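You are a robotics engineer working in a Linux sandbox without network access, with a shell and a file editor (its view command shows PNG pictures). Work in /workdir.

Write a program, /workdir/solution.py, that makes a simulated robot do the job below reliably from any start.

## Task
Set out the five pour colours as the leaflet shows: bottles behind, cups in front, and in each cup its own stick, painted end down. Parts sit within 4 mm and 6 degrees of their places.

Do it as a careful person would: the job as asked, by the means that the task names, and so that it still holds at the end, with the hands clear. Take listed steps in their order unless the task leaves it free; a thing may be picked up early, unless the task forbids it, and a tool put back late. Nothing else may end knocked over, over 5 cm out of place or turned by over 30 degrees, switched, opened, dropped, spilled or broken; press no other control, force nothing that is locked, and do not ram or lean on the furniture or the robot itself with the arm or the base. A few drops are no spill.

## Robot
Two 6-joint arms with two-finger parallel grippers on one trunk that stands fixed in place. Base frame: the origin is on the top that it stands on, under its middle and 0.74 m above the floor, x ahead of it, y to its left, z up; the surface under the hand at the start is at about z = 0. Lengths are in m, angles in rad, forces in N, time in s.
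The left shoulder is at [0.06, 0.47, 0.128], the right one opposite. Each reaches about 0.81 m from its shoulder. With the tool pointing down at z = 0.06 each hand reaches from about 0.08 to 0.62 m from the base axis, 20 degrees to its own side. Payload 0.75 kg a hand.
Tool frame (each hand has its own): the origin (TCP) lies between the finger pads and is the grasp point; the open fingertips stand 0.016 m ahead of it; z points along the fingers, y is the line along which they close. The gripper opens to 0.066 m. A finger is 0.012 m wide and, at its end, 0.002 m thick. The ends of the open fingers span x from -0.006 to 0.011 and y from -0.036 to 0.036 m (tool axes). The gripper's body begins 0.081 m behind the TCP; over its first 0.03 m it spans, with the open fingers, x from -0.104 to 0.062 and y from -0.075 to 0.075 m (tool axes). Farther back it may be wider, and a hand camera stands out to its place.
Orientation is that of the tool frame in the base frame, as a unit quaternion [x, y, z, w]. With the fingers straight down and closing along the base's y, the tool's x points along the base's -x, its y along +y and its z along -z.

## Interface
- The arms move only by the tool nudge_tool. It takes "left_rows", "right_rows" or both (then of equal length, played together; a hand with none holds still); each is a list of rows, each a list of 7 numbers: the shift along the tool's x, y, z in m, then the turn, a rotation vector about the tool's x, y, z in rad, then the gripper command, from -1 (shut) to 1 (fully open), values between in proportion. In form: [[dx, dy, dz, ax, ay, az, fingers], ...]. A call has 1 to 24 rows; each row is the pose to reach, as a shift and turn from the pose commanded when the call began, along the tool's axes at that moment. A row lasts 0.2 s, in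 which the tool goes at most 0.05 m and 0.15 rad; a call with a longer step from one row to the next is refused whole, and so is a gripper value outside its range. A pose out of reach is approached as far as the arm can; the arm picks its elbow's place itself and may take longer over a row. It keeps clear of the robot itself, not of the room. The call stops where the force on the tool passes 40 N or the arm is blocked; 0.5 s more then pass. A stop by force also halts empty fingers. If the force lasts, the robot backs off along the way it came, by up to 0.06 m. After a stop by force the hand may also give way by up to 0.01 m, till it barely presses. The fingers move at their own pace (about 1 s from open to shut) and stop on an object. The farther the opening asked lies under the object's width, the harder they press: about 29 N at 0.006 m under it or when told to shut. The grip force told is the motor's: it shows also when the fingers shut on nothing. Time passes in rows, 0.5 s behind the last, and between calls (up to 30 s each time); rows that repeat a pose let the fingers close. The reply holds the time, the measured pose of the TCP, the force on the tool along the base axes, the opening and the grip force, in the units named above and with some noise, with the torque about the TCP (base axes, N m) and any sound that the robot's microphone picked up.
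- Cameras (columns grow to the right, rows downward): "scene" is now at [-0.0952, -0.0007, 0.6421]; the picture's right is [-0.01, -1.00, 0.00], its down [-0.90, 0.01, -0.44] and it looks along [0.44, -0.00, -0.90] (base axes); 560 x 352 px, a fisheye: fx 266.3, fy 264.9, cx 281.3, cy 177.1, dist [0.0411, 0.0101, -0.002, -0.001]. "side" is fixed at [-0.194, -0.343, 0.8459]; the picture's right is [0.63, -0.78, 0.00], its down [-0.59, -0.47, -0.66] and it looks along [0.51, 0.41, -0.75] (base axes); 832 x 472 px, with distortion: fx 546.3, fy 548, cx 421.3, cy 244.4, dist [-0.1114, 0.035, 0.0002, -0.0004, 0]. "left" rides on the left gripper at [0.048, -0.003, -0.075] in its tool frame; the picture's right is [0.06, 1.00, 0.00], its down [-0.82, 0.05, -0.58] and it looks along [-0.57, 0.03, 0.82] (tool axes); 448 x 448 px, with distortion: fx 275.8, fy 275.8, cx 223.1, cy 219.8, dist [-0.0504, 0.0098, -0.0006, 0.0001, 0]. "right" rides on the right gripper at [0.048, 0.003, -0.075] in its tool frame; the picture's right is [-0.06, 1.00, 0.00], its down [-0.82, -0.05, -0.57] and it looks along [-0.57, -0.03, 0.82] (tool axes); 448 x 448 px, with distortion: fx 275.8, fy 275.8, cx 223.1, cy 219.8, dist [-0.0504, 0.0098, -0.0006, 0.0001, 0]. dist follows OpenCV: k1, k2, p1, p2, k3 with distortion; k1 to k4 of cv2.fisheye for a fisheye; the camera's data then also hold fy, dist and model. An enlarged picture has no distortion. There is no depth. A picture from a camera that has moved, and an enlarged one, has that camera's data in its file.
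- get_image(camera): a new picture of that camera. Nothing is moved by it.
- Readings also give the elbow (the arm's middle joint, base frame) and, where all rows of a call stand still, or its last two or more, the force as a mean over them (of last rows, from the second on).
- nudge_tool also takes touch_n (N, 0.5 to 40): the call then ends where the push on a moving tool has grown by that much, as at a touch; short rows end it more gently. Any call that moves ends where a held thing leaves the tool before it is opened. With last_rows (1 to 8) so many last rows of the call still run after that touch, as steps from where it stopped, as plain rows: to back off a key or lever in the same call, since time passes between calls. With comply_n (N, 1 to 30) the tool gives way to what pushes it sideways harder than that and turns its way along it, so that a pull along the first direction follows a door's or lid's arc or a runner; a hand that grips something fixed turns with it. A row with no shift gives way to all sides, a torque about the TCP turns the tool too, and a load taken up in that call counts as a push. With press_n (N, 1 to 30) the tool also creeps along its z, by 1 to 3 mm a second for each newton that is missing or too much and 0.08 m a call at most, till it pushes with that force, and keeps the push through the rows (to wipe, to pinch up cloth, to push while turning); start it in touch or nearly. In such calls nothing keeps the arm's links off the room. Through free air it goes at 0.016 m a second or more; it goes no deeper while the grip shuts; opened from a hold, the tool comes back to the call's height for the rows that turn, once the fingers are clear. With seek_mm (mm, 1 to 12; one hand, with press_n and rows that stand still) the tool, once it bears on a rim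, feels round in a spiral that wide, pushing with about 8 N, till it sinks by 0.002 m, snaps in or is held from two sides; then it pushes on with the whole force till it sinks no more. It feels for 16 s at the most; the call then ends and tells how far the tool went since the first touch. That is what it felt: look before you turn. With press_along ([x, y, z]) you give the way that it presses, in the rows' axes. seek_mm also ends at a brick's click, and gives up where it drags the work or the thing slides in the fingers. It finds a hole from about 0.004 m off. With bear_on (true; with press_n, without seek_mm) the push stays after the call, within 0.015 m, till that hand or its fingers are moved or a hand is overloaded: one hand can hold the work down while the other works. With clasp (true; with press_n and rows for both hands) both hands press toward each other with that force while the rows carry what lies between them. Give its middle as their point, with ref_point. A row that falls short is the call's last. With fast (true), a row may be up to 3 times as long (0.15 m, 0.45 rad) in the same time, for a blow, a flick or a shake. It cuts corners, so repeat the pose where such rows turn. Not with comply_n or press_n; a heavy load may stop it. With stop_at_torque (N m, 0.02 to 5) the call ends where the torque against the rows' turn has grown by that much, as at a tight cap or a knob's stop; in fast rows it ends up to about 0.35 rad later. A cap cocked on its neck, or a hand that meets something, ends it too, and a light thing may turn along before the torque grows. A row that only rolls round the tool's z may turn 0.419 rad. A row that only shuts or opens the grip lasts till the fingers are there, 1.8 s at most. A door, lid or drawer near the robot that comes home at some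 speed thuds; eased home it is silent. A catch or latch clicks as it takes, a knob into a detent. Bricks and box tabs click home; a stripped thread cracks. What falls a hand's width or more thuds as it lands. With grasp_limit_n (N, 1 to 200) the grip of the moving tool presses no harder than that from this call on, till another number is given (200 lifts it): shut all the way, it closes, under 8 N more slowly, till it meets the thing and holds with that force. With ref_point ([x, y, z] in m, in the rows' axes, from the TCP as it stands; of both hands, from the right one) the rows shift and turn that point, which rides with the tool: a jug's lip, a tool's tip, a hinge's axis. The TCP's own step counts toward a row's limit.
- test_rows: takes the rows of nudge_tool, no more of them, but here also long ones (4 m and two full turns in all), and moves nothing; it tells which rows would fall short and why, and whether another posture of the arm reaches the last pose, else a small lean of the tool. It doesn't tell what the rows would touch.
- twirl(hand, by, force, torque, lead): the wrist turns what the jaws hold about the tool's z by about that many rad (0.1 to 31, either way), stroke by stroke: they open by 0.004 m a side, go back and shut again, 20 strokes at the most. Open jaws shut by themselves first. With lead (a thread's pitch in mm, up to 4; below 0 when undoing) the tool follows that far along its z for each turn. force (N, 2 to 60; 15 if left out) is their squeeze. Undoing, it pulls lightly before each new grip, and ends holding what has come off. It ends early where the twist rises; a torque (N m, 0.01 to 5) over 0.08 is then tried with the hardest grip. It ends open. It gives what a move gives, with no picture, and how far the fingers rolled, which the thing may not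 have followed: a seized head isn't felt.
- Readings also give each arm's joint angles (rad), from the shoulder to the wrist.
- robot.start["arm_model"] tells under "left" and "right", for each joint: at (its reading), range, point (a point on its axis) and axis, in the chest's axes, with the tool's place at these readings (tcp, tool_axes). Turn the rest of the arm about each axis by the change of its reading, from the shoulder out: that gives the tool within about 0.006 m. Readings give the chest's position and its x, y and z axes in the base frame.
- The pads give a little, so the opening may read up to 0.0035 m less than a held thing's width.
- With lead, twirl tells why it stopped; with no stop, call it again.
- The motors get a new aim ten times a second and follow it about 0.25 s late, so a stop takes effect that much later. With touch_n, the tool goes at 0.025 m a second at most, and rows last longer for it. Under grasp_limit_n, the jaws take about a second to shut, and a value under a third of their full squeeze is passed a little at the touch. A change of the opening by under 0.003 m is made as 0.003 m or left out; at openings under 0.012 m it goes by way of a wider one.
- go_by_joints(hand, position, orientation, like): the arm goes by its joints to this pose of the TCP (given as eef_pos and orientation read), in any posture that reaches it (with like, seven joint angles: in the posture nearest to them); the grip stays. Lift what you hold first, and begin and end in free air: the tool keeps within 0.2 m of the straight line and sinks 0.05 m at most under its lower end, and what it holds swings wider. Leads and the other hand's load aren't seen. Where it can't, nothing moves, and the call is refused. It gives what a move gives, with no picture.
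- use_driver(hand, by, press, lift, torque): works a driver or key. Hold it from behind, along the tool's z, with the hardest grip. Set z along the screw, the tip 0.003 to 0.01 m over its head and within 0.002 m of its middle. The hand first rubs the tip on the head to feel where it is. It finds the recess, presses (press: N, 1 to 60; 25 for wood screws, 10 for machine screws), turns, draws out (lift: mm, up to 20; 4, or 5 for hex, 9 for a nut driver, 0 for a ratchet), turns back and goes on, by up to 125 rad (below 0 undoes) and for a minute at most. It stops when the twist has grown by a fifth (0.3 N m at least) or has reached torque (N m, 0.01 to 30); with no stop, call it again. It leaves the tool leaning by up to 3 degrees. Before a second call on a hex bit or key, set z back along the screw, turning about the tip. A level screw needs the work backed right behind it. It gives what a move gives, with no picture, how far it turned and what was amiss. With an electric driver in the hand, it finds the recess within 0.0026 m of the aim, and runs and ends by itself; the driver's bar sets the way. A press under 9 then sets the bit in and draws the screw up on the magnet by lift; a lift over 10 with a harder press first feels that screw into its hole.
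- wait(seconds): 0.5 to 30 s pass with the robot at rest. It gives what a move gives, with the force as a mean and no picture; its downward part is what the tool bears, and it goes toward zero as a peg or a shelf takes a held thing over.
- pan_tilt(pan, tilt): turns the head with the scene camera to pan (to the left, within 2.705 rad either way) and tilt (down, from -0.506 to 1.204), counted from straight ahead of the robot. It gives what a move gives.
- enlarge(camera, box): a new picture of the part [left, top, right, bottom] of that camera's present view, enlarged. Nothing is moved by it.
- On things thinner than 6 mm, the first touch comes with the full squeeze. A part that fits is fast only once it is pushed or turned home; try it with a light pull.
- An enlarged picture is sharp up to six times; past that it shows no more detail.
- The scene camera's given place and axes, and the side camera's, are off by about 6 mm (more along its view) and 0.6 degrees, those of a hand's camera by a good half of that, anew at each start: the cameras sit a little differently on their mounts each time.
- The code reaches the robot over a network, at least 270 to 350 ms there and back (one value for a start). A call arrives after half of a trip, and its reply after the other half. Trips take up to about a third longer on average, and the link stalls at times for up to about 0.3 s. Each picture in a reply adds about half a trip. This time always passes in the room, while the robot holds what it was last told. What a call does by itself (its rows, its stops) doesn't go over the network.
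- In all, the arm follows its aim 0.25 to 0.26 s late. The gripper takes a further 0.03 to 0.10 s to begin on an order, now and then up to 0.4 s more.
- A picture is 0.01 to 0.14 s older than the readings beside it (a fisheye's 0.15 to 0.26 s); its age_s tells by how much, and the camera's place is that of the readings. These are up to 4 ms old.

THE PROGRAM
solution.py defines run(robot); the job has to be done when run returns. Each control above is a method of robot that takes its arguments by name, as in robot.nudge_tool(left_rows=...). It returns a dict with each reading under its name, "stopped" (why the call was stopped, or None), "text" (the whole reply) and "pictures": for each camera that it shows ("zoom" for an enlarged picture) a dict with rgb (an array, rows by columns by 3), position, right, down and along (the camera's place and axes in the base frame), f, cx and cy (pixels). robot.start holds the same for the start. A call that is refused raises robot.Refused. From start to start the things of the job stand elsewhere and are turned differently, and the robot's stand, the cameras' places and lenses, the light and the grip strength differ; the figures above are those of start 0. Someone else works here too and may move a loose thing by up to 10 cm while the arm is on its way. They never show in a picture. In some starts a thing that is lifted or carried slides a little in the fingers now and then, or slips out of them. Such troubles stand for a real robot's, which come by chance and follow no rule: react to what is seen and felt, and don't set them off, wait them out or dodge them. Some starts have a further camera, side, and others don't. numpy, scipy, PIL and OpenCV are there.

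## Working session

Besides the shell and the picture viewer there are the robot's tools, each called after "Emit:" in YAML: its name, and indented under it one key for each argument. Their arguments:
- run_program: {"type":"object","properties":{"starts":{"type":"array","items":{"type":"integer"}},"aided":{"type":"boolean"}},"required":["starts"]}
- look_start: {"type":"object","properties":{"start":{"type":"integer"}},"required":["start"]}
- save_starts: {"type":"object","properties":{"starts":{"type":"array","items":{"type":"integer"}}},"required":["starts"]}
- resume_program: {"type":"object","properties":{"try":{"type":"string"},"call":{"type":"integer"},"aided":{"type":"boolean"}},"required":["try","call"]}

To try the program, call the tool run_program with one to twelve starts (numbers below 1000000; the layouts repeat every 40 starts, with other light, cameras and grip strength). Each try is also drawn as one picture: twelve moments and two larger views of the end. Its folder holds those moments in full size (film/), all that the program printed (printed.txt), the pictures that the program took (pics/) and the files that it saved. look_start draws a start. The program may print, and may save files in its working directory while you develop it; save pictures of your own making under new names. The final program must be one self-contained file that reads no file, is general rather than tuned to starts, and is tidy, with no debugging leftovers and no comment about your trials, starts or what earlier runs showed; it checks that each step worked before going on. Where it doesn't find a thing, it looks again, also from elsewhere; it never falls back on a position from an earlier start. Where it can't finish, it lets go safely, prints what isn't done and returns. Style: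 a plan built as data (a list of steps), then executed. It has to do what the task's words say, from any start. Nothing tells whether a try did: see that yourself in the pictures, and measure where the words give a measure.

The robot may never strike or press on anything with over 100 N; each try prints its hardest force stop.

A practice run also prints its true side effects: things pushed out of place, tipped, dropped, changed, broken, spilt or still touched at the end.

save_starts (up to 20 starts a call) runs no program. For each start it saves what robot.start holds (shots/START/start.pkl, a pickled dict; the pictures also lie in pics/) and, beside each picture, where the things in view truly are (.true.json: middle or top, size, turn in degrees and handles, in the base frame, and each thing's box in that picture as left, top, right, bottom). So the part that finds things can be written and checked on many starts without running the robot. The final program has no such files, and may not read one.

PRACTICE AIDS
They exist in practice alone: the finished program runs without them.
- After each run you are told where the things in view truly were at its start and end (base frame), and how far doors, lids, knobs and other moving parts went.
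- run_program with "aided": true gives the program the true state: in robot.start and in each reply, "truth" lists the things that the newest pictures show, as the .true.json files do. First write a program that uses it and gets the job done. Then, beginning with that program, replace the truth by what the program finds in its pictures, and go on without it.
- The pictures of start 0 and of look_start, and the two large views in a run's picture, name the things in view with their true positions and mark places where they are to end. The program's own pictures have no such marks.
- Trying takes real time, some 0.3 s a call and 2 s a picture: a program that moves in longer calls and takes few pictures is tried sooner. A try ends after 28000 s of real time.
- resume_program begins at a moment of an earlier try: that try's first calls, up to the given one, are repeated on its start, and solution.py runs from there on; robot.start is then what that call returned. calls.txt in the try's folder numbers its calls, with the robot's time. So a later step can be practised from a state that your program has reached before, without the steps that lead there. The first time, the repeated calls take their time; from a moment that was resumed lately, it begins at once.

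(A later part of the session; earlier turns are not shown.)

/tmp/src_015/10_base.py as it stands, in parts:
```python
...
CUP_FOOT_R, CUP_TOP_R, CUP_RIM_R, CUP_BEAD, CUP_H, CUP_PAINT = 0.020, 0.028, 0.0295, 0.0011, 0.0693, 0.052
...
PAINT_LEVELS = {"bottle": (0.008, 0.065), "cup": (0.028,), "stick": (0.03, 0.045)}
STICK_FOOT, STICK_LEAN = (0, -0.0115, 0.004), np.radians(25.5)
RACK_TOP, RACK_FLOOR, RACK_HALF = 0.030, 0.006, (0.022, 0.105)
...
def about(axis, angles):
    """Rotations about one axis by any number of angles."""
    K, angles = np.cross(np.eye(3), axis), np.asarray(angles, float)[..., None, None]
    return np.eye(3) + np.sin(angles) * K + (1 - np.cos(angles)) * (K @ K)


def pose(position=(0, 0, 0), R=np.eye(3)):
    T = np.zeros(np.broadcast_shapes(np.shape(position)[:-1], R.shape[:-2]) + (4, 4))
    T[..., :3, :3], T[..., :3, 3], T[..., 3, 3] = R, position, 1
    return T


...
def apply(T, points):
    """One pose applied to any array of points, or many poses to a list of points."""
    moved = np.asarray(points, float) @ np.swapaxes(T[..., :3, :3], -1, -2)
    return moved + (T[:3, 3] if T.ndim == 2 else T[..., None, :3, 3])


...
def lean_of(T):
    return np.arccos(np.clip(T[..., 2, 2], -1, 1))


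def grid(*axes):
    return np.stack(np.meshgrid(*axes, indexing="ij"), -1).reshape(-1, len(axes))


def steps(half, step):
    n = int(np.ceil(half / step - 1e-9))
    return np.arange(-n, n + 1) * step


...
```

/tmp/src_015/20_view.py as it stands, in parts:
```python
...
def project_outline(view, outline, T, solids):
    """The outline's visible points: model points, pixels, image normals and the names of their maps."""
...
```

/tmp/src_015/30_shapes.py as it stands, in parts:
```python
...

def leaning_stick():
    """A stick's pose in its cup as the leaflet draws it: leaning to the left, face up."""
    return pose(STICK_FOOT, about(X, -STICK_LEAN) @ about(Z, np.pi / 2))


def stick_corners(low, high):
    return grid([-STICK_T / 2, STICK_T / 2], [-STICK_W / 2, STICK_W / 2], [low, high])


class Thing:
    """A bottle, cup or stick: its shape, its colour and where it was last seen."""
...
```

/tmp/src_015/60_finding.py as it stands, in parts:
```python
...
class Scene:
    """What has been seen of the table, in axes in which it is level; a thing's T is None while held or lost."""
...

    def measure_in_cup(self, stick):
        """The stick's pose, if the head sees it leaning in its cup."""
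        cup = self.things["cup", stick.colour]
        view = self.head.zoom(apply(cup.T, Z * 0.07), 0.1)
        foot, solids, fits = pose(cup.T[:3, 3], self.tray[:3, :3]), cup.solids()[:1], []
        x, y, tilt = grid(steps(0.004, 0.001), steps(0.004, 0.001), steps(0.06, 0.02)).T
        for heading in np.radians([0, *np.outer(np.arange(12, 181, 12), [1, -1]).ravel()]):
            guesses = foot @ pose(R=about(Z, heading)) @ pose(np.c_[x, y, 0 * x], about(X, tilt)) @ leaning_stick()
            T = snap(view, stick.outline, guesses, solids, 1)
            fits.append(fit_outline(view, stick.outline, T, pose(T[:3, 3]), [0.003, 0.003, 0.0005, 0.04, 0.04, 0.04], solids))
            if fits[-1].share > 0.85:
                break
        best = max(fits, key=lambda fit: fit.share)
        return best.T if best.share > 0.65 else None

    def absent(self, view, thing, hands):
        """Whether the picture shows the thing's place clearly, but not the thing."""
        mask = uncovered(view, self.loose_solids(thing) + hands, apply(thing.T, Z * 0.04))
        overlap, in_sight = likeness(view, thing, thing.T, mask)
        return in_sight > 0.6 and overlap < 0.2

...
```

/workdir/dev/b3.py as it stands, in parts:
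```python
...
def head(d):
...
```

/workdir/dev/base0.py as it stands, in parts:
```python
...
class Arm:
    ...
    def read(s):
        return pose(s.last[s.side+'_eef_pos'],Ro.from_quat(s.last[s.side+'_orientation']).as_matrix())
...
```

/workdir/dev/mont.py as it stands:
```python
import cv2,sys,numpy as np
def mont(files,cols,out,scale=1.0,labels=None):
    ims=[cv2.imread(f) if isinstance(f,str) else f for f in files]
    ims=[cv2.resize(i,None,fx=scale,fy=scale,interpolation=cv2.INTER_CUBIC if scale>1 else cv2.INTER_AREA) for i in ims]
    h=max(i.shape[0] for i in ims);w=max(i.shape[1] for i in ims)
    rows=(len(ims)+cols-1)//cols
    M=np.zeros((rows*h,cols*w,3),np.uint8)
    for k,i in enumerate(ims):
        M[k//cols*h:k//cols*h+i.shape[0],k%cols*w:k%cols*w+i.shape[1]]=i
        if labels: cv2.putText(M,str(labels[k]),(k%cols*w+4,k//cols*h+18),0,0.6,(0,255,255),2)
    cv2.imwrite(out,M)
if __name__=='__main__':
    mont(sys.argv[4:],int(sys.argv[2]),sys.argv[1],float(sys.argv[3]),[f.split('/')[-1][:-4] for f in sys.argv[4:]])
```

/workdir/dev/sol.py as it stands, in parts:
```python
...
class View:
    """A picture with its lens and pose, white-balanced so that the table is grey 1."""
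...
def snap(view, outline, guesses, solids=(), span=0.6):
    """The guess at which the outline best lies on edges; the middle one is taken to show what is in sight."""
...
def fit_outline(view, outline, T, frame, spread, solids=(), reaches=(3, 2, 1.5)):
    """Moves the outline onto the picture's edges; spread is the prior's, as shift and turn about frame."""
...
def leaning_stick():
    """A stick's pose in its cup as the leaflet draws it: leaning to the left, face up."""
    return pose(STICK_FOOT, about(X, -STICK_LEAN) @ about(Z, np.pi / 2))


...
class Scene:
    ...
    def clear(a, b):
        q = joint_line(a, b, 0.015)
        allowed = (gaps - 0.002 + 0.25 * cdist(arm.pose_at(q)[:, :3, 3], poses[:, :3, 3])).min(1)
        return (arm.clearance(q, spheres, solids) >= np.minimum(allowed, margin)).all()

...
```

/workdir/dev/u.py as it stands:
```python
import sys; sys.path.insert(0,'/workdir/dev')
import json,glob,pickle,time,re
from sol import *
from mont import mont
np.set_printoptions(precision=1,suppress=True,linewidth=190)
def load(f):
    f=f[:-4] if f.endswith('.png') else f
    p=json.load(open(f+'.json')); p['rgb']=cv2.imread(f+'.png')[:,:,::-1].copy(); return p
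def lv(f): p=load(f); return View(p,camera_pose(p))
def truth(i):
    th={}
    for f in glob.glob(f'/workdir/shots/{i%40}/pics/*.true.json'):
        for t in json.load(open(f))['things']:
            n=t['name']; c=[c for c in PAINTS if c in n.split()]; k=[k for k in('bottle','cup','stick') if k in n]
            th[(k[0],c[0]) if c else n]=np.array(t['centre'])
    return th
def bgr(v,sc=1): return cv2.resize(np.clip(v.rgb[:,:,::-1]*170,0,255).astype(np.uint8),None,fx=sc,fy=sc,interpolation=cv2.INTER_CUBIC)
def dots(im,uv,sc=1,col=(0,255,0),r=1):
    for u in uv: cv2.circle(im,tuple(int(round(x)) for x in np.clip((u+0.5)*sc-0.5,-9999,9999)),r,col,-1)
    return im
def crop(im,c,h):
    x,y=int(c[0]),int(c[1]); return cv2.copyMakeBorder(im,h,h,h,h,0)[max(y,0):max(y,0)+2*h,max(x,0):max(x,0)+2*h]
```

```bash
cd /workdir/dev; sed -n 1,16p shape.py; python3 - <<'E'
p='src/60_finding.py'; s=open(p).read()
a=s.index('    def measure_in_cup'); b=s.index('    def absent')
s=s[:a]+'''    def measure_in_cup(self, stick):
        """The stick's pose, if the head sees it in its cup, leaning on the rim; to the left is tried first."""
        cup = self.things["cup", stick.colour]
        view = self.head.zoom(apply(cup.T, Z * 0.07), 0.1)
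        foot, solids, fits = pose(cup.T[:3, 3], self.tray[:3, :3]), cup.solids()[:1], []
        for heading in np.radians([0, *np.outer(np.arange(12, 181, 12), [1, -1]).ravel()]):
            x, y, lean, aside = grid(steps(0.004, 0.001), steps(0.001, 0.001), steps(0.1, 0.02), steps(0.06, 0.03)).T
            rim = foot @ pose(R=about(Z, heading)) @ pose(STICK_REST)
            moves = pose(np.c_[x, y, 0 * x], about(Y, aside) @ about(X, lean - 0.03))
            T = snap(view, stick.outline, rim @ moves @ pose(-STICK_REST) @ leaning_stick(), solids, 1)
            fits.append(fit_outline(view, stick.outline, T, rim, [0.002, 0.0007, 0.0007, 0.04, 0.04, 0.08], solids))
            if fits[-1].share > 0.75:
                break
        best = max(fits, key=lambda fit: fit.share)
        return best.T if best.share > 0.65 else None

'''+s[b:]
open(p,'w').write(s)
p='src/10_base.py'; s=open(p).read()
s=s.replace("STICK_FOOT, STICK_LEAN = (0, -0.0115, 0.004), np.radians(25.5)","STICK_FOOT, STICK_REST, STICK_LEAN = np.array([0, -0.0115, 0.004]), np.array([0, 0.0197, CUP_H]), np.radians(25.5)")
open(p,'w').write(s)
E
python3 build.py
cat > ic.py <<'E'
# offline test of measure_in_cup: ic.py runs...
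from u import *
import sol
class H:
    def zoom(s,*a): return s.v
_f=sol.fit_outline; F=[]
def f(*a,**k):
    r=_f(*a,**k); F.append(r); return r
sol.fit_outline=f
E=[];ims=[]
for d in sys.argv[1:]:
    R={e['picture'].get('call'):e for e in pickle.load(open(f'/workdir/runs/{d}/rec.pkl','rb')) if e['kind']=='zoom'}
    for l in open(f'/workdir/runs/{d}/log.txt'):
        if 'INCUP' not in l: continue
        call=int(l.split('/')[0]); c=l.split()[3]; e=R[call]; h=H(); h.v=View(e['picture'],e['T'],e['white']); sc=Scene(h); sc.tray=e['tray']
        for k,T in e['things'].items(): sc.things[k].T=T
        t=e['truth'].get(('stick',c)); F.clear(); T=sc.measure_in_cup(sc.things['stick',c])
        if T is None: print(d,call,c,'None',t['centre'],t['tilt'],max(x.share for x in F)); continue
        err=(apply(T,Z*.057)-apply(e['C'],t['centre']))*1e3+[1.2,0,0]; dl=np.degrees(lean_of(T))-t['tilt']; hd=np.degrees(np.arctan2(-T[0,2],T[1,2]))
        E.append([*err,dl,F[-1].share,len(F)])
        if abs(err).max()>2.5 or abs(dl)>2.5 or len(F)>1: print(d,call,c,err,'tilt %.1f/%d heading %.0f yaw %d share %.2f n %d'%(np.degrees(lean_of(T)),t['tilt'],hd,t['yaw'],max(x.share for x in F),len(F)),t['call']==call)
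E=np.array(E); np.set_printoptions(precision=2); print(len(E),E.mean(0),E.std(0),E.min(0),E.max(0))
E
python3 ic.py 015_start1 015_start4 015_start5 015_start7 015_start8 015_start13
```

```text
# calibrate shape constants on recorded pictures with truth:  shape.py kind run...
from u import *
import sol
HALF=dict(bottle=.052,cup=.035,stick=.057)
def records(runs):
    for r in runs:
        for d in sorted(glob.glob(f'/workdir/runs/{r}*')):
            for e in pickle.load(open(d+'/rec.pkl','rb')): e['dir']=d; yield e
def cases(kind,runs,minscale=1200):
    for e in records(runs):
        if e['kind']=='learn' or e['C'] is None or e['picture']['call']<60 and e['kind']=='look': continue
        v=View(e['picture'],e['T'],e['white'])
        for k,t in e['truth'].items():
            if k[0]==kind and t['call']==e['picture']['call'] and t['tilt']==0 and round(t['centre'][2]-HALF[kind],3) in(0,0.012):
                T=pose(apply(e['C'],t['centre'])-Z*HALF[kind]); th=Thing(*k)
                if v.scale(T[:3,3]+Z*.05)>minscale and v.holds(v.px(apply(T,[[0,0,0],[0,0,.08]])),15).all():
015_start1 647 berry [1.  0.9 3.4] tilt 28.3/31 heading 6 yaw -177 share 0.84 n 2 True
015_start1 652 berry [0.6 2.  3.6] tilt 27.4/31 heading 8 yaw -177 share 0.76 n 1 True
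015_start4 463 teal [ 0.5 -1.4  0.2] tilt 28.2/26 heading -1 yaw -178 share 0.76 n 2 True
015_start4 597 berry [-2.9 -4.5  2.6] tilt 31.7/27 heading -7 yaw -177 share 0.76 n 1 True
015_start4 600 teal [ 0.3 -1.7  0.1] tilt 28.7/26 heading -2 yaw -178 share 0.80 n 2 True
015_start4 603 gold [ 1.  -0.9 -0.5] tilt 25.3/26 heading 10 yaw 0 share 0.94 n 2 True
015_start4 630 berry [ 0.2 -0.4  3.8] tilt 29.4/31 heading -3 yaw 173 share 0.84 n 1 True
015_start4 633 teal [ 0.4 -1.6  0.1] tilt 28.5/26 heading -1 yaw -178 share 0.80 n 2 True
015_start4 634 violet [-2.4 -2.5  2.5] tilt 29.5/27 heading -3 yaw 2 share 0.78 n 1 True
015_start4 635 berry [ 0.2 -0.4  3.8] tilt 29.4/31 heading -3 yaw 173 share 0.84 n 1 True
015_start4 636 gold [-2.  -2.3 -0.1] tilt 28.6/26 heading -1 yaw 0 share 0.92 n 1 True
015_start4 754 violet [1.4 2.2 3.9] tilt 26.6/31 heading 8 yaw -1 share 0.78 n 1 True
015_start4 757 violet [-13.5 -17.4   3.5] tilt 22.0/31 heading 90 yaw -1 share 0.76 n 16 True
015_start4 758 berry [0.7 0.  3.8] tilt 28.5/31 heading -1 yaw 173 share 0.84 n 1 True
015_start4 759 gold [-2.  -3.2 -0. ] tilt 29.5/26 heading -3 yaw 0 share 0.80 n 2 True
015_start5 464 teal [0.6 0.7 3.3] tilt 27.9/31 heading 13 yaw 7 share 0.76 n 2 True
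015_start5 488 teal [ 0.2 -1.2  1. ] tilt 26.0/25 heading 0 yaw -1 share 0.76 n 2 True
015_start5 513 teal [ -9.7 -17.6   3.6] tilt 30.9/31 heading 118 yaw 3 share 0.76 n 20 True
015_start5 559 violet [-2.1 -3.5  1.1] tilt 30.2/26 heading -4 yaw 3 share 0.78 n 1 True
015_start5 665 berry [-2.6 -3.4  1.6] tilt 31.3/27 heading -7 yaw 179 share 0.86 n 1 True
015_start5 668 teal [-10.3 -18.9   2.9] tilt 26.0/31 heading 110 yaw 3 share 0.78 n 20 True
015_start5 669 violet [-2.1 -3.6  1.1] tilt 30.3/26 heading -4 yaw 3 share 0.80 n 1 True
015_start5 670 berry [-2.6 -3.4  1.6] tilt 31.2/27 heading -6 yaw 179 share 0.82 n 1 True
015_start5 700 teal [2.7 3.9 3.6] tilt 24.8/31 heading 16 yaw 3 share 0.70 n 31 True
015_start5 701 violet [-2.  -3.5  1.1] tilt 30.2/26 heading -3 yaw 3 share 0.78 n 1 True
015_start5 702 berry [-2.6 -3.4  1.6] tilt 31.1/27 heading -7 yaw 179 share 0.84 n 1 True
015_start5 731 berry [-2.4 -3.3  3.9] tilt 34.5/31 heading -1 yaw -175 share 0.74 n 31 True
015_start5 734 teal [ -5.5 -15.7   5.2] tilt 34.6/31 heading 122 yaw 3 share 0.87 n 22 True
015_start5 736 berry [-10.8 -12.9   3.7] tilt 30.2/31 heading 101 yaw -175 share 0.90 n 18 True
015_start7 405 teal [-1.3 -2.5  1.6] tilt 29.0/27 heading -4 yaw 3 share 0.80 n 1 True
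015_start7 429 teal [-13.5 -17.    3.5] tilt 27.9/31 heading 105 yaw -2 share 0.76 n 18 True
015_start7 456 teal [2.  2.7 4.4] tilt 35.4/31 heading -7 yaw 0 share 0.75 n 1 True
015_start7 482 teal [1.8 2.9 2.2] tilt 25.7/31 heading 17 yaw 4 share 0.90 n 2 True
015_start7 509 teal [-16.7  -4.3   2.5] tilt 26.9/31 heading 103 yaw -1 share 0.86 n 16 True
015_start7 537 teal [2.  2.3 2.9] tilt 34.5/31 heading -13 yaw -11 share 0.76 n 3 True
015_start7 580 violet [-3.5 -4.8  1.8] tilt 33.4/27 heading -11 yaw -2 share 0.79 n 1 True
015_start7 655 gold [-2.8 -1.5  1.2] tilt 29.4/28 heading 1 yaw -175 share 0.86 n 1 True
015_start7 687 berry [-1.4 -2.7  1.4] tilt 28.7/27 heading -0 yaw 3 share 0.80 n 2 True
015_start7 690 teal [1.9 2.1 2.9] tilt 34.5/31 heading -13 yaw -11 share 0.76 n 3 True
015_start7 691 violet [-3.5 -4.8  1.7] tilt 33.4/27 heading -11 yaw -2 share 0.81 n 1 True
015_start7 693 gold [-3.1 -1.6  1.2] tilt 29.5/28 heading -0 yaw -175 share 0.88 n 1 True
015_start7 721 teal [-12.1 -20.5   1.8] tilt 27.6/31 heading 94 yaw 1 share 0.76 n 18 True
015_start7 747 teal [-16.3  -4.2   3.7] tilt 26.2/31 heading 101 yaw -3 share 0.90 n 16 True
015_start7 774 teal [1.6 1.6 2.8] tilt 25.8/31 heading 7 yaw -3 share 0.84 n 1 True
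015_start7 855 violet [-3.5 -4.8  1.7] tilt 33.5/27 heading -11 yaw -2 share 0.81 n 1 True
015_start7 857 gold [-2.8 -1.5  1.2] tilt 29.4/28 heading 1 yaw -175 share 0.84 n 1 True
015_start7 1019 violet [-3.5 -4.8  1.8] tilt 33.4/27 heading -11 yaw -2 share 0.77 n 1 True
015_start7 1021 gold [-3.  -1.5  1.2] tilt 29.4/28 heading 0 yaw -175 share 0.84 n 1 True
015_start8 512 violet [-2.2 -3.2  1.5] tilt 30.5/28 heading -2 yaw -3 share 0.88 n 1 True
015_start8 621 violet [-2.1 -3.1  1.5] tilt 30.5/28 heading -2 yaw -3 share 0.88 n 1 True
015_start13 366 teal [-2.  -3.5  2.1] tilt 30.6/27 heading -5 yaw -176 share 0.84 n 1 True
015_start13 410 violet [-2.7 -4.3  2.4] tilt 31.3/27 heading -5 yaw 2 share 0.82 n 1 True
015_start13 517 teal [-1.9 -3.5  2.1] tilt 30.6/27 heading -5 yaw -176 share 0.76 n 1 True
015_start13 518 violet [-2.7 -4.3  2.3] tilt 31.3/27 heading -5 yaw 2 share 0.84 n 1 True
015_start13 547 violet [-1.6 -1.1  3.5] tilt 30.2/31 heading 7 yaw 6 share 0.78 n 1 True
015_start13 551 violet [-0.6 -0.3  3.1] tilt 29.4/31 heading 10 yaw 6 share 0.78 n 2 True
107 [-1.73 -2.53  1.62  0.81  0.82  3.15] [3.59 4.26 1.25 2.82 0.08 6.14] [-16.71 -20.49  -1.06  -9.     0.3    1.  ] [ 2.65  3.95  5.22  6.53  0.96 31.  ]
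```

```bash
cd /workdir/dev; cat > ic2.py <<'E'
from u import *
rows=[];ims=[]
for d in ['015_start1','015_start4','015_start5','015_start7','015_start8','015_start13']:
    R={e['picture'].get('call'):e for e in pickle.load(open(f'/workdir/runs/{d}/rec.pkl','rb')) if e['kind']=='zoom'}
    for l in open(f'/workdir/runs/{d}/log.txt'):
        if 'INCUP' not in l: continue
        call=int(l.split('/')[0]); c=l.split()[3]; e=R[call]; t=e['truth']['stick',c]; k=e['truth']['cup',c]
        rows.append([t['tilt'],*(np.array(t['centre'])-k['centre']+[0,0,.035])*1e3,t['yaw']])
        if (d,call) in [('015_start7',580),('015_start7',429),('015_start5',734),('015_start13',410),('015_start4',630),('015_start4',603)]:
            v=View(e['picture'],e['T'],e['white']); im=bgr(v,1); print(d,call,t,im.shape)
            yaw=np.radians((t['yaw']+90)%180-90)
            T=pose(apply(e['C'],np.array(t['centre'])-[.0012,0,0]),e['tray'][:3,:3]@about(Z,yaw)@about(X,-np.radians(t['tilt']))@about(Z,np.pi/2))@pose(-Z*.057)
            ims.append(dots(bgr(v,1.5),project_outline(v,Thing('stick',c).outline,T,[])[1],1.5))
rows=np.array(rows)
for t in np.unique(rows[:,0]):
    m=rows[rows[:,0]==t]; c=m.mean(0); print(t,len(m),c[1:4],m.std(0)[1:4],'rim y %.1f'%(c[2]+(69.3-c[3])*np.tan(np.radians(t))),'foot',c[2]-57*np.sin(np.radians(t)),c[3]-57*np.cos(np.radians(t)))
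mont(ims,3,'/tmp/m.png')
E
python3 ic2.py
```

```text
015_start4 603 {'name': 'gold tipped stick', 'centre': [0.262, 0.003, 0.068], 'size': [0.014, 0.002, 0.114], 'yaw': 0.0, 'tilt': 26, 'foot_top_z': [0.016, 0.119], 'call': 603} (560, 560, 3)
015_start4 630 {'name': 'berry tipped stick', 'centre': [0.261, 0.081, 0.065], 'size': [0.014, 0.002, 0.114], 'yaw': 173.0, 'tilt': 31, 'foot_top_z': [0.016, 0.115], 'call': 630} (560, 560, 3)
015_start5 734 {'name': 'teal tipped stick', 'centre': [0.26, 0.241, 0.065], 'size': [0.014, 0.002, 0.114], 'yaw': 3.0, 'tilt': 31, 'foot_top_z': [0.016, 0.115], 'call': 734} (560, 560, 3)
015_start7 429 {'name': 'teal tipped stick', 'centre': [0.261, 0.141, 0.065], 'size': [0.014, 0.002, 0.114], 'yaw': -2.0, 'tilt': 31, 'foot_top_z': [0.016, 0.115], 'call': 429} (560, 560, 3)
015_start7 580 {'name': 'violet tipped stick', 'centre': [0.26, 0.065, 0.067], 'size': [0.014, 0.002, 0.114], 'yaw': -2.0, 'tilt': 27, 'foot_top_z': [0.016, 0.119], 'call': 580} (560, 560, 3)
015_start13 410 {'name': 'violet tipped stick', 'centre': [0.26, 0.113, 0.067], 'size': [0.014, 0.002, 0.114], 'yaw': 2.0, 'tilt': 27, 'foot_top_z': [0.016, 0.118], 'call': 410} (560, 560, 3)
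25.0 5 [-1. 16. 56.] [1.1 0.  0. ] rim y 22.2 foot -8.089240919219872 4.340456138910966
26.0 33 [-0.4 15.4 56. ] [1.  0.5 0. ] rim y 21.9 foot -9.623519003341046 4.768739360947485
27.0 35 [-0.6 14.9 55. ] [1.  0.2 0. ] rim y 22.2 foot -10.934601342297018 4.212628121263037
28.0 9 [ 0.3 14.6 55. ] [1.5 0.5 0. ] rim y 22.2 foot -12.204323523240221 4.67198720704117
31.0 25 [-0.  12.6 53.3] [1.4 0.5 0.4] rim y 22.2 foot -16.797170269873092 4.421463859979603
```

View /tmp/m.png

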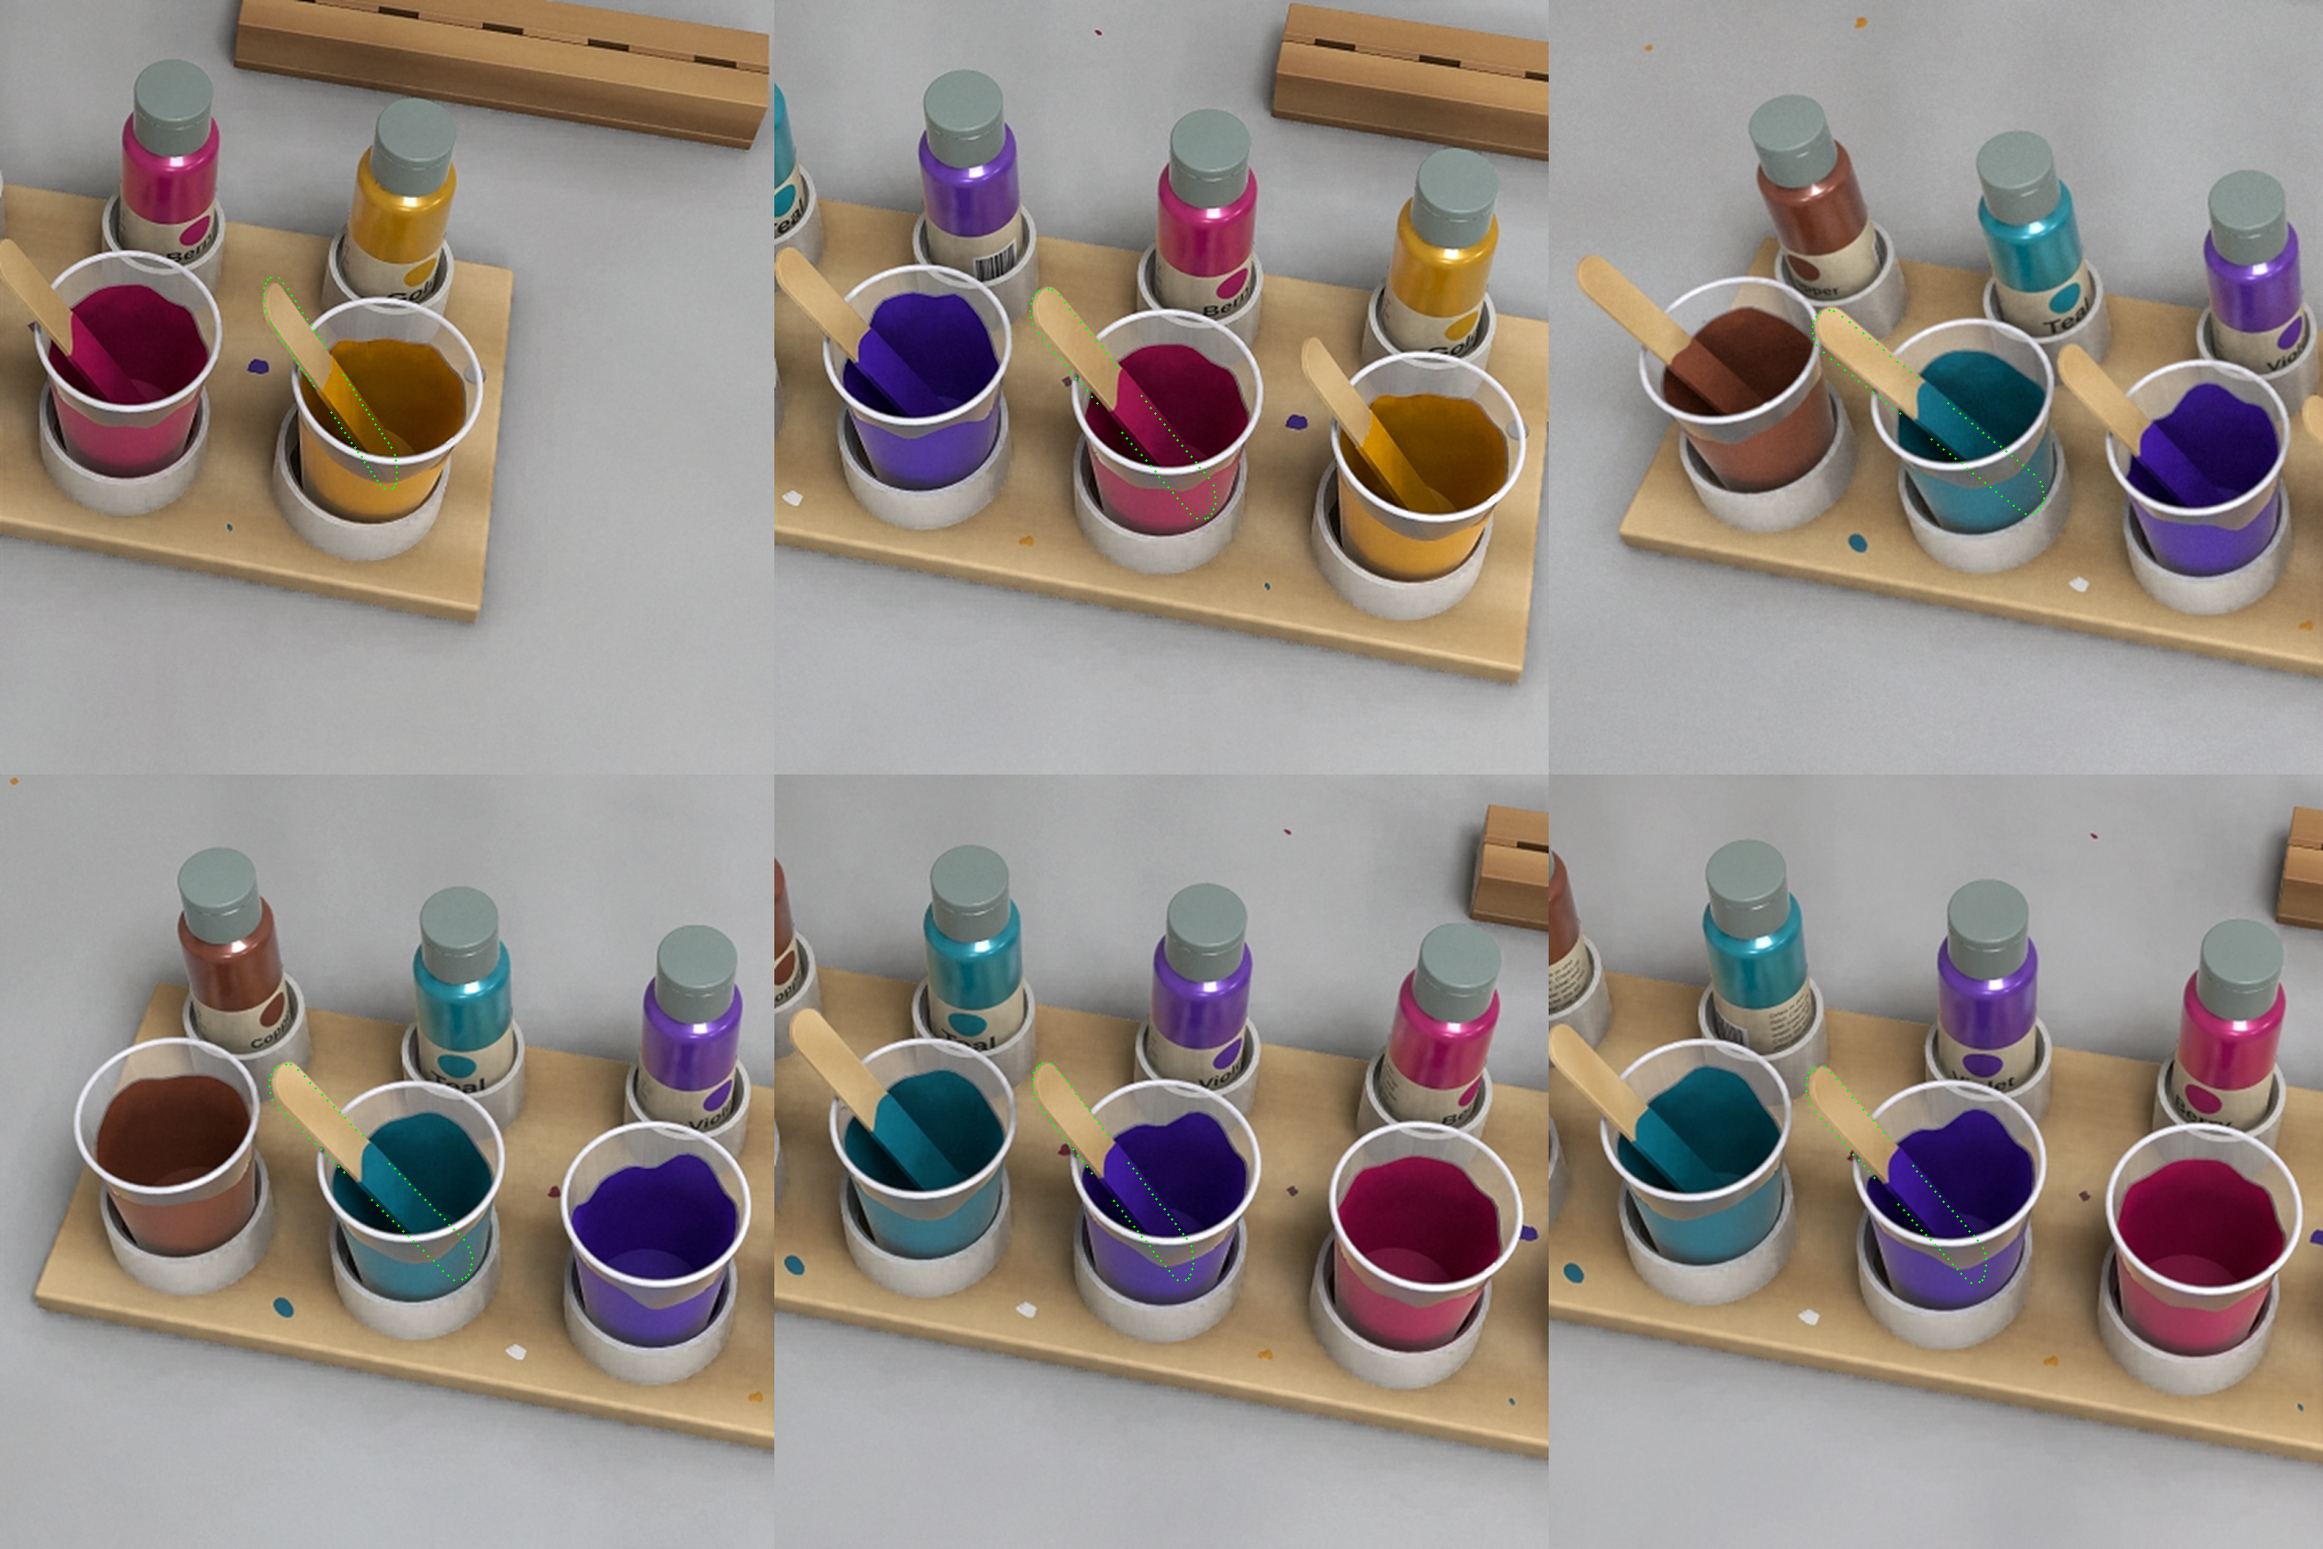

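```bash
cd /workdir/dev; python3 - <<'E'
p='src/60_finding.py'; s=open(p).read()
a=s.index('    def measure_in_cup'); b=s.index('    def absent')
s=s[:a]+'''    def measure_in_cup(self, stick):
        """The stick's pose, if the head sees it in its cup, leaning on the rim; to the left is tried first."""
        cup = self.things["cup", stick.colour]
        view = self.head.zoom(apply(cup.T, Z * 0.07), 0.1)
        foot, solids, fits = pose(cup.T[:3, 3], self.tray[:3, :3]), cup.solids()[:1], []
        heading, aside, lean = grid(steps(0.18, 0.03), steps(0.06, 0.03), STICK_LEAN + 0.03 + steps(0.06, 0.02)).T
        guesses = pose(R=about(Z, heading)) @ pose(STICK_REST, about(Y, aside)) @ pose(-STICK_REST) @ leaning_stick(lean)
        for sector in np.radians([0, *np.outer(np.arange(20, 181, 20), [1, -1]).ravel()]):
            T = snap(view, stick.outline, foot @ pose(R=about(Z, sector)) @ guesses, solids, 1)
            fits.append(fit_outline(view, stick.outline, T, T, [0.0007] * 3 + [0.01, 0.01, 0.05], solids))
            if fits[0].share > 0.6:
                break
        best = max(fits, key=lambda fit: fit.share)
        return best.T if best.share > 0.6 else None

'''+s[b:]
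open(p,'w').write(s)
p='src/10_base.py'; s=open(p).read()
s=s.replace("STICK_FOOT, STICK_REST, STICK_LEAN = np.array([0, -0.0115, 0.004]), np.array([0, 0.0197, CUP_H]), np.radians(25.5)","STICK_FOOT_Z, STICK_REST, STICK_LEAN = 0.0044, np.array([0, 0.0222, CUP_H]), np.radians(26)")
open(p,'w').write(s)
p='src/30_shapes.py'; s=open(p).read()
a=s.index('def leaning_stick'); b=s.index('def stick_corners')
s=s[:a]+'''def leaning_stick(lean=STICK_LEAN):
    """A stick's pose in its cup as the leaflet draws it: resting on the rim to the left, face up."""
    R = about(X, -lean) @ about(Z, np.pi / 2)
    return pose(STICK_REST - R[..., 2] / R[..., 2, 2:] * (CUP_H - STICK_FOOT_Z), R)


'''+s[b:]
open(p,'w').write(s)
E
python3 build.py; python3 ic.py 015_start1 015_start4 015_start5 015_start7 015_start8 015_start13
```

```text
015_start1 467 teal [ 0.  -3.  -1.5] tilt 31.4/25 heading -7 yaw -179 share 0.73 n 1 True
015_start1 512 violet [-0.8 -2.  -1.7] tilt 30.7/26 heading -6 yaw 0 share 0.67 n 1 True
015_start1 557 copper [ 0.7 -1.4  0. ] tilt 30.0/27 heading -1 yaw 1 share 0.92 n 1 True
015_start1 619 berry [-0.7 -2.5 -0.2] tilt 29.4/27 heading -6 yaw -177 share 0.82 n 1 True
015_start1 649 copper [ 0.7 -1.4  0. ] tilt 30.0/27 heading -1 yaw 1 share 0.90 n 1 True
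015_start1 650 teal [ 0.  -3.  -1.5] tilt 31.4/25 heading -7 yaw -179 share 0.73 n 1 True
015_start1 651 violet [-0.4 -2.  -1.8] tilt 31.0/26 heading -7 yaw 0 share 0.78 n 1 True
015_start4 463 teal [ 1.1 -0.4 -1.9] tilt 29.0/26 heading -2 yaw -178 share 0.71 n 1 True
015_start4 505 violet [ 0.  -0.6 -0.2] tilt 31.8/27 heading -6 yaw 2 share 0.65 n 1 True
015_start4 535 copper [ 0.4 -2.5 -1.6] tilt 31.4/26 heading -6 yaw -179 share 0.84 n 1 True
015_start4 568 gold [ 0.9 -1.  -2.8] tilt 30.7/26 heading -6 yaw 0 share 0.61 n 1 True
015_start4 597 berry [1.3 1.3 2.6] tilt 24.4/27 heading 9 yaw -177 share 0.78 n 1 True
015_start4 599 copper [ 0.7 -2.  -1.2] tilt 29.8/26 heading -4 yaw -179 share 0.94 n 1 True
015_start4 600 teal [ 1.6  0.4 -1.6] tilt 29.2/26 heading -3 yaw -178 share 0.78 n 1 True
015_start4 601 violet [ 0.1 -0.6 -0.2] tilt 31.9/27 heading -6 yaw 2 share 0.67 n 1 True
015_start4 602 berry [1.4 1.3 2.5] tilt 24.4/27 heading 9 yaw -177 share 0.80 n 1 True
015_start4 603 gold [ 1.2 -0.7 -2.6] tilt 31.6/26 heading -8 yaw 0 share 0.76 n 1 True
015_start4 632 copper [ 0.7 -2.1 -1.2] tilt 29.9/26 heading -4 yaw -179 share 0.94 n 1 True
015_start4 633 teal [ 1.1 -0.4 -1.9] tilt 29.0/26 heading -2 yaw -178 share 0.67 n 1 True
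015_start4 634 violet [-1.3 -2.4 -0.4] tilt 30.9/27 heading -5 yaw 2 share 0.88 n 1 True
015_start4 635 berry [3.4 1.9 1.5] tilt 31.5/31 heading -7 yaw 173 share 0.82 n 1 True
015_start4 636 gold [-0.1 -2.  -2.9] tilt 30.2/26 heading -5 yaw 0 share 0.71 n 1 True
015_start4 756 copper [ 0.6 -2.  -1.3] tilt 29.8/26 heading -4 yaw -179 share 0.82 n 1 True
015_start4 758 berry [3.1 1.5 1.5] tilt 31.3/31 heading -6 yaw 173 share 0.84 n 1 True
015_start4 759 gold [ 0.7 -1.3 -2.8] tilt 30.6/26 heading -6 yaw 0 share 0.65 n 1 True
015_start5 464 teal [2.6 4.1 2.2] tilt 29.2/31 heading 10 yaw 7 share 0.71 n 1 True
015_start5 488 teal [ 0.1 -2.1 -1.4] tilt 29.7/25 heading -6 yaw -1 share 0.73 n 1 True
015_start5 513 teal [2.5 3.5 2. ] tilt 29.2/31 heading 5 yaw 3 share 0.69 n 1 True
015_start5 591 copper [-0.1 -1.7 -1.5] tilt 29.8/26 heading -4 yaw -176 share 0.86 n 1 True
015_start5 665 berry [-0.7 -2.9 -1.2] tilt 31.3/27 heading -7 yaw 179 share 0.86 n 1 True
015_start5 667 copper [-0.1 -1.7 -1.5] tilt 29.8/26 heading -4 yaw -176 share 0.84 n 1 True
015_start5 668 teal [2.5 3.7 2. ] tilt 29.2/31 heading 5 yaw 3 share 0.76 n 1 True
015_start5 670 berry [-0.8 -2.9 -1.2] tilt 31.3/27 heading -7 yaw 179 share 0.86 n 1 True
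015_start5 699 copper [-0.4 -2.2 -1.9] tilt 31.5/26 heading -6 yaw -176 share 0.90 n 1 True
015_start5 700 teal [2.6 3.7 2. ] tilt 29.3/31 heading 5 yaw 3 share 0.73 n 1 True
015_start5 733 copper [-0.3 -2.2 -1.9] tilt 31.5/26 heading -6 yaw -176 share 0.86 n 1 True
015_start5 734 teal [2.4 3.4 1.9] tilt 29.2/31 heading 5 yaw 3 share 0.71 n 1 True
015_start5 735 violet [ 1.2 -0.5 -1.6] tilt 32.1/26 heading -6 yaw 3 share 0.71 n 1 True
015_start7 405 teal [-0.2 -2.3 -0.5] tilt 29.7/27 heading -6 yaw 3 share 0.84 n 1 True
015_start7 429 teal [-19.2  -7.9   4.2] tilt 24.8/31 heading 96 yaw -2 share 0.69 n 19 True
015_start7 456 teal [-17.4  -8.    3.7] tilt 25.5/31 heading 96 yaw 0 share 0.76 n 19 True
015_start7 482 teal [ 2.1  2.9 -0.1] tilt 31.3/31 heading 3 yaw 4 share 0.61 n 1 True
015_start7 509 teal None [0.261, 0.14, 0.066] 31 0.56
015_start7 537 teal [-18.2  -9.6   0.9] tilt 29.8/31 heading 94 yaw -11 share 0.74 n 19 True
015_start7 625 copper [-0.2 -2.1 -1.1] tilt 30.4/27 heading -4 yaw -179 share 0.86 n 1 True
015_start7 655 gold [-11.   -0.7   0.6] tilt 26.2/28 heading 54 yaw -175 share 0.76 n 19 True
015_start7 687 berry [ 0.5 -1.5 -1.1] tilt 31.7/27 heading -7 yaw 3 share 0.63 n 1 True
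015_start7 689 copper [-0.2 -2.2 -1.1] tilt 30.4/27 heading -4 yaw -179 share 0.86 n 1 True
015_start7 690 teal [-17.7  -8.7   0.4] tilt 29.7/31 heading 94 yaw -11 share 0.77 n 19 True
015_start7 692 berry [-14.8 -11.8   0.9] tilt 27.2/27 heading 74 yaw 3 share 0.78 n 19 True
015_start7 693 gold [-11.1  -0.7   0.6] tilt 26.2/28 heading 55 yaw -175 share 0.78 n 19 True
015_start7 721 teal [2.9 3.8 0.1] tilt 32.2/31 heading -2 yaw 1 share 0.61 n 1 True
015_start7 747 teal [-18.9  -9.    3.4] tilt 25.8/31 heading 98 yaw -3 share 0.73 n 19 True
015_start7 774 teal [-15.9 -12.    1.1] tilt 30.2/31 heading 95 yaw -3 share 0.67 n 19 True
015_start7 854 copper [-0.2 -2.2 -1.1] tilt 30.4/27 heading -4 yaw -179 share 0.86 n 1 True
015_start7 856 berry [-0.1 -2.  -1. ] tilt 31.2/27 heading -6 yaw 3 share 0.65 n 1 True
015_start7 857 gold [-10.9  -0.6   0.7] tilt 26.2/28 heading 54 yaw -175 share 0.73 n 19 True
015_start7 1018 copper [-0.2 -2.2 -1.1] tilt 30.4/27 heading -4 yaw -179 share 0.84 n 1 True
015_start7 1020 berry [ 0.9 -1.  -1.1] tilt 32.0/27 heading -8 yaw 3 share 0.65 n 1 True
015_start7 1021 gold [-11.   -0.6   0.6] tilt 26.2/28 heading 55 yaw -175 share 0.76 n 19 True
015_start8 466 teal [-0.6 -2.2 -0.9] tilt 28.8/26 heading -5 yaw 4 share 0.80 n 1 True
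015_start8 512 violet [ 0.9 -0.3 -0.9] tilt 32.0/28 heading -5 yaw -3 share 0.71 n 1 True
015_start8 557 copper [-0.5 -2.3 -1.1] tilt 28.5/25 heading -4 yaw -175 share 0.86 n 1 True
015_start8 585 gold [-10.2  -5.7  -2.8] tilt 29.9/26 heading 66 yaw -176 share 0.82 n 19 True
015_start8 617 berry [ 0.4 -0.7 -0.9] tilt 30.3/26 heading -7 yaw 2 share 0.65 n 1 True
015_start8 619 copper [-0.6 -2.3 -1.1] tilt 28.5/25 heading -4 yaw -175 share 0.86 n 1 True
015_start8 620 teal [-0.6 -2.2 -0.9] tilt 28.8/26 heading -5 yaw 4 share 0.78 n 1 True
015_start8 621 violet [ 0.8 -0.3 -0.9] tilt 31.9/28 heading -5 yaw -3 share 0.73 n 1 True
015_start8 622 berry [ 0.3 -1.2 -1.7] tilt 31.2/26 heading -9 yaw 2 share 0.65 n 1 True
015_start13 366 teal [-0.  -2.5 -0.9] tilt 30.9/27 heading -5 yaw -176 share 0.76 n 1 True
015_start13 410 violet [-1.1 -3.  -0.6] tilt 30.4/27 heading -4 yaw 2 share 0.69 n 1 True
015_start13 453 copper [-0.2 -2.4 -1.4] tilt 30.3/26 heading -4 yaw 2 share 0.80 n 1 True
015_start13 516 copper [-0.3 -2.6 -2. ] tilt 31.3/26 heading -5 yaw 2 share 0.84 n 1 True
015_start13 517 teal [ 0.  -2.5 -1. ] tilt 31.0/27 heading -5 yaw -176 share 0.76 n 1 True
015_start13 518 violet [-1.1 -3.  -0.7] tilt 30.5/27 heading -4 yaw 2 share 0.78 n 1 True
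015_start13 549 copper [-0.2 -2.7 -1.9] tilt 31.3/26 heading -5 yaw 2 share 0.78 n 1 True
015_start13 550 teal [ 0.  -2.6 -0.9] tilt 31.0/27 heading -5 yaw -176 share 0.76 n 1 True
106 [-1.01 -1.1  -0.07  1.74  0.71  3.04] [5.12 2.96 1.52 2.87 0.17 5.7 ] [-19.18 -12.03  -2.86  -6.18   0.14   1.  ] [ 3.43  4.1   4.17  6.45  0.94 19.  ]
```

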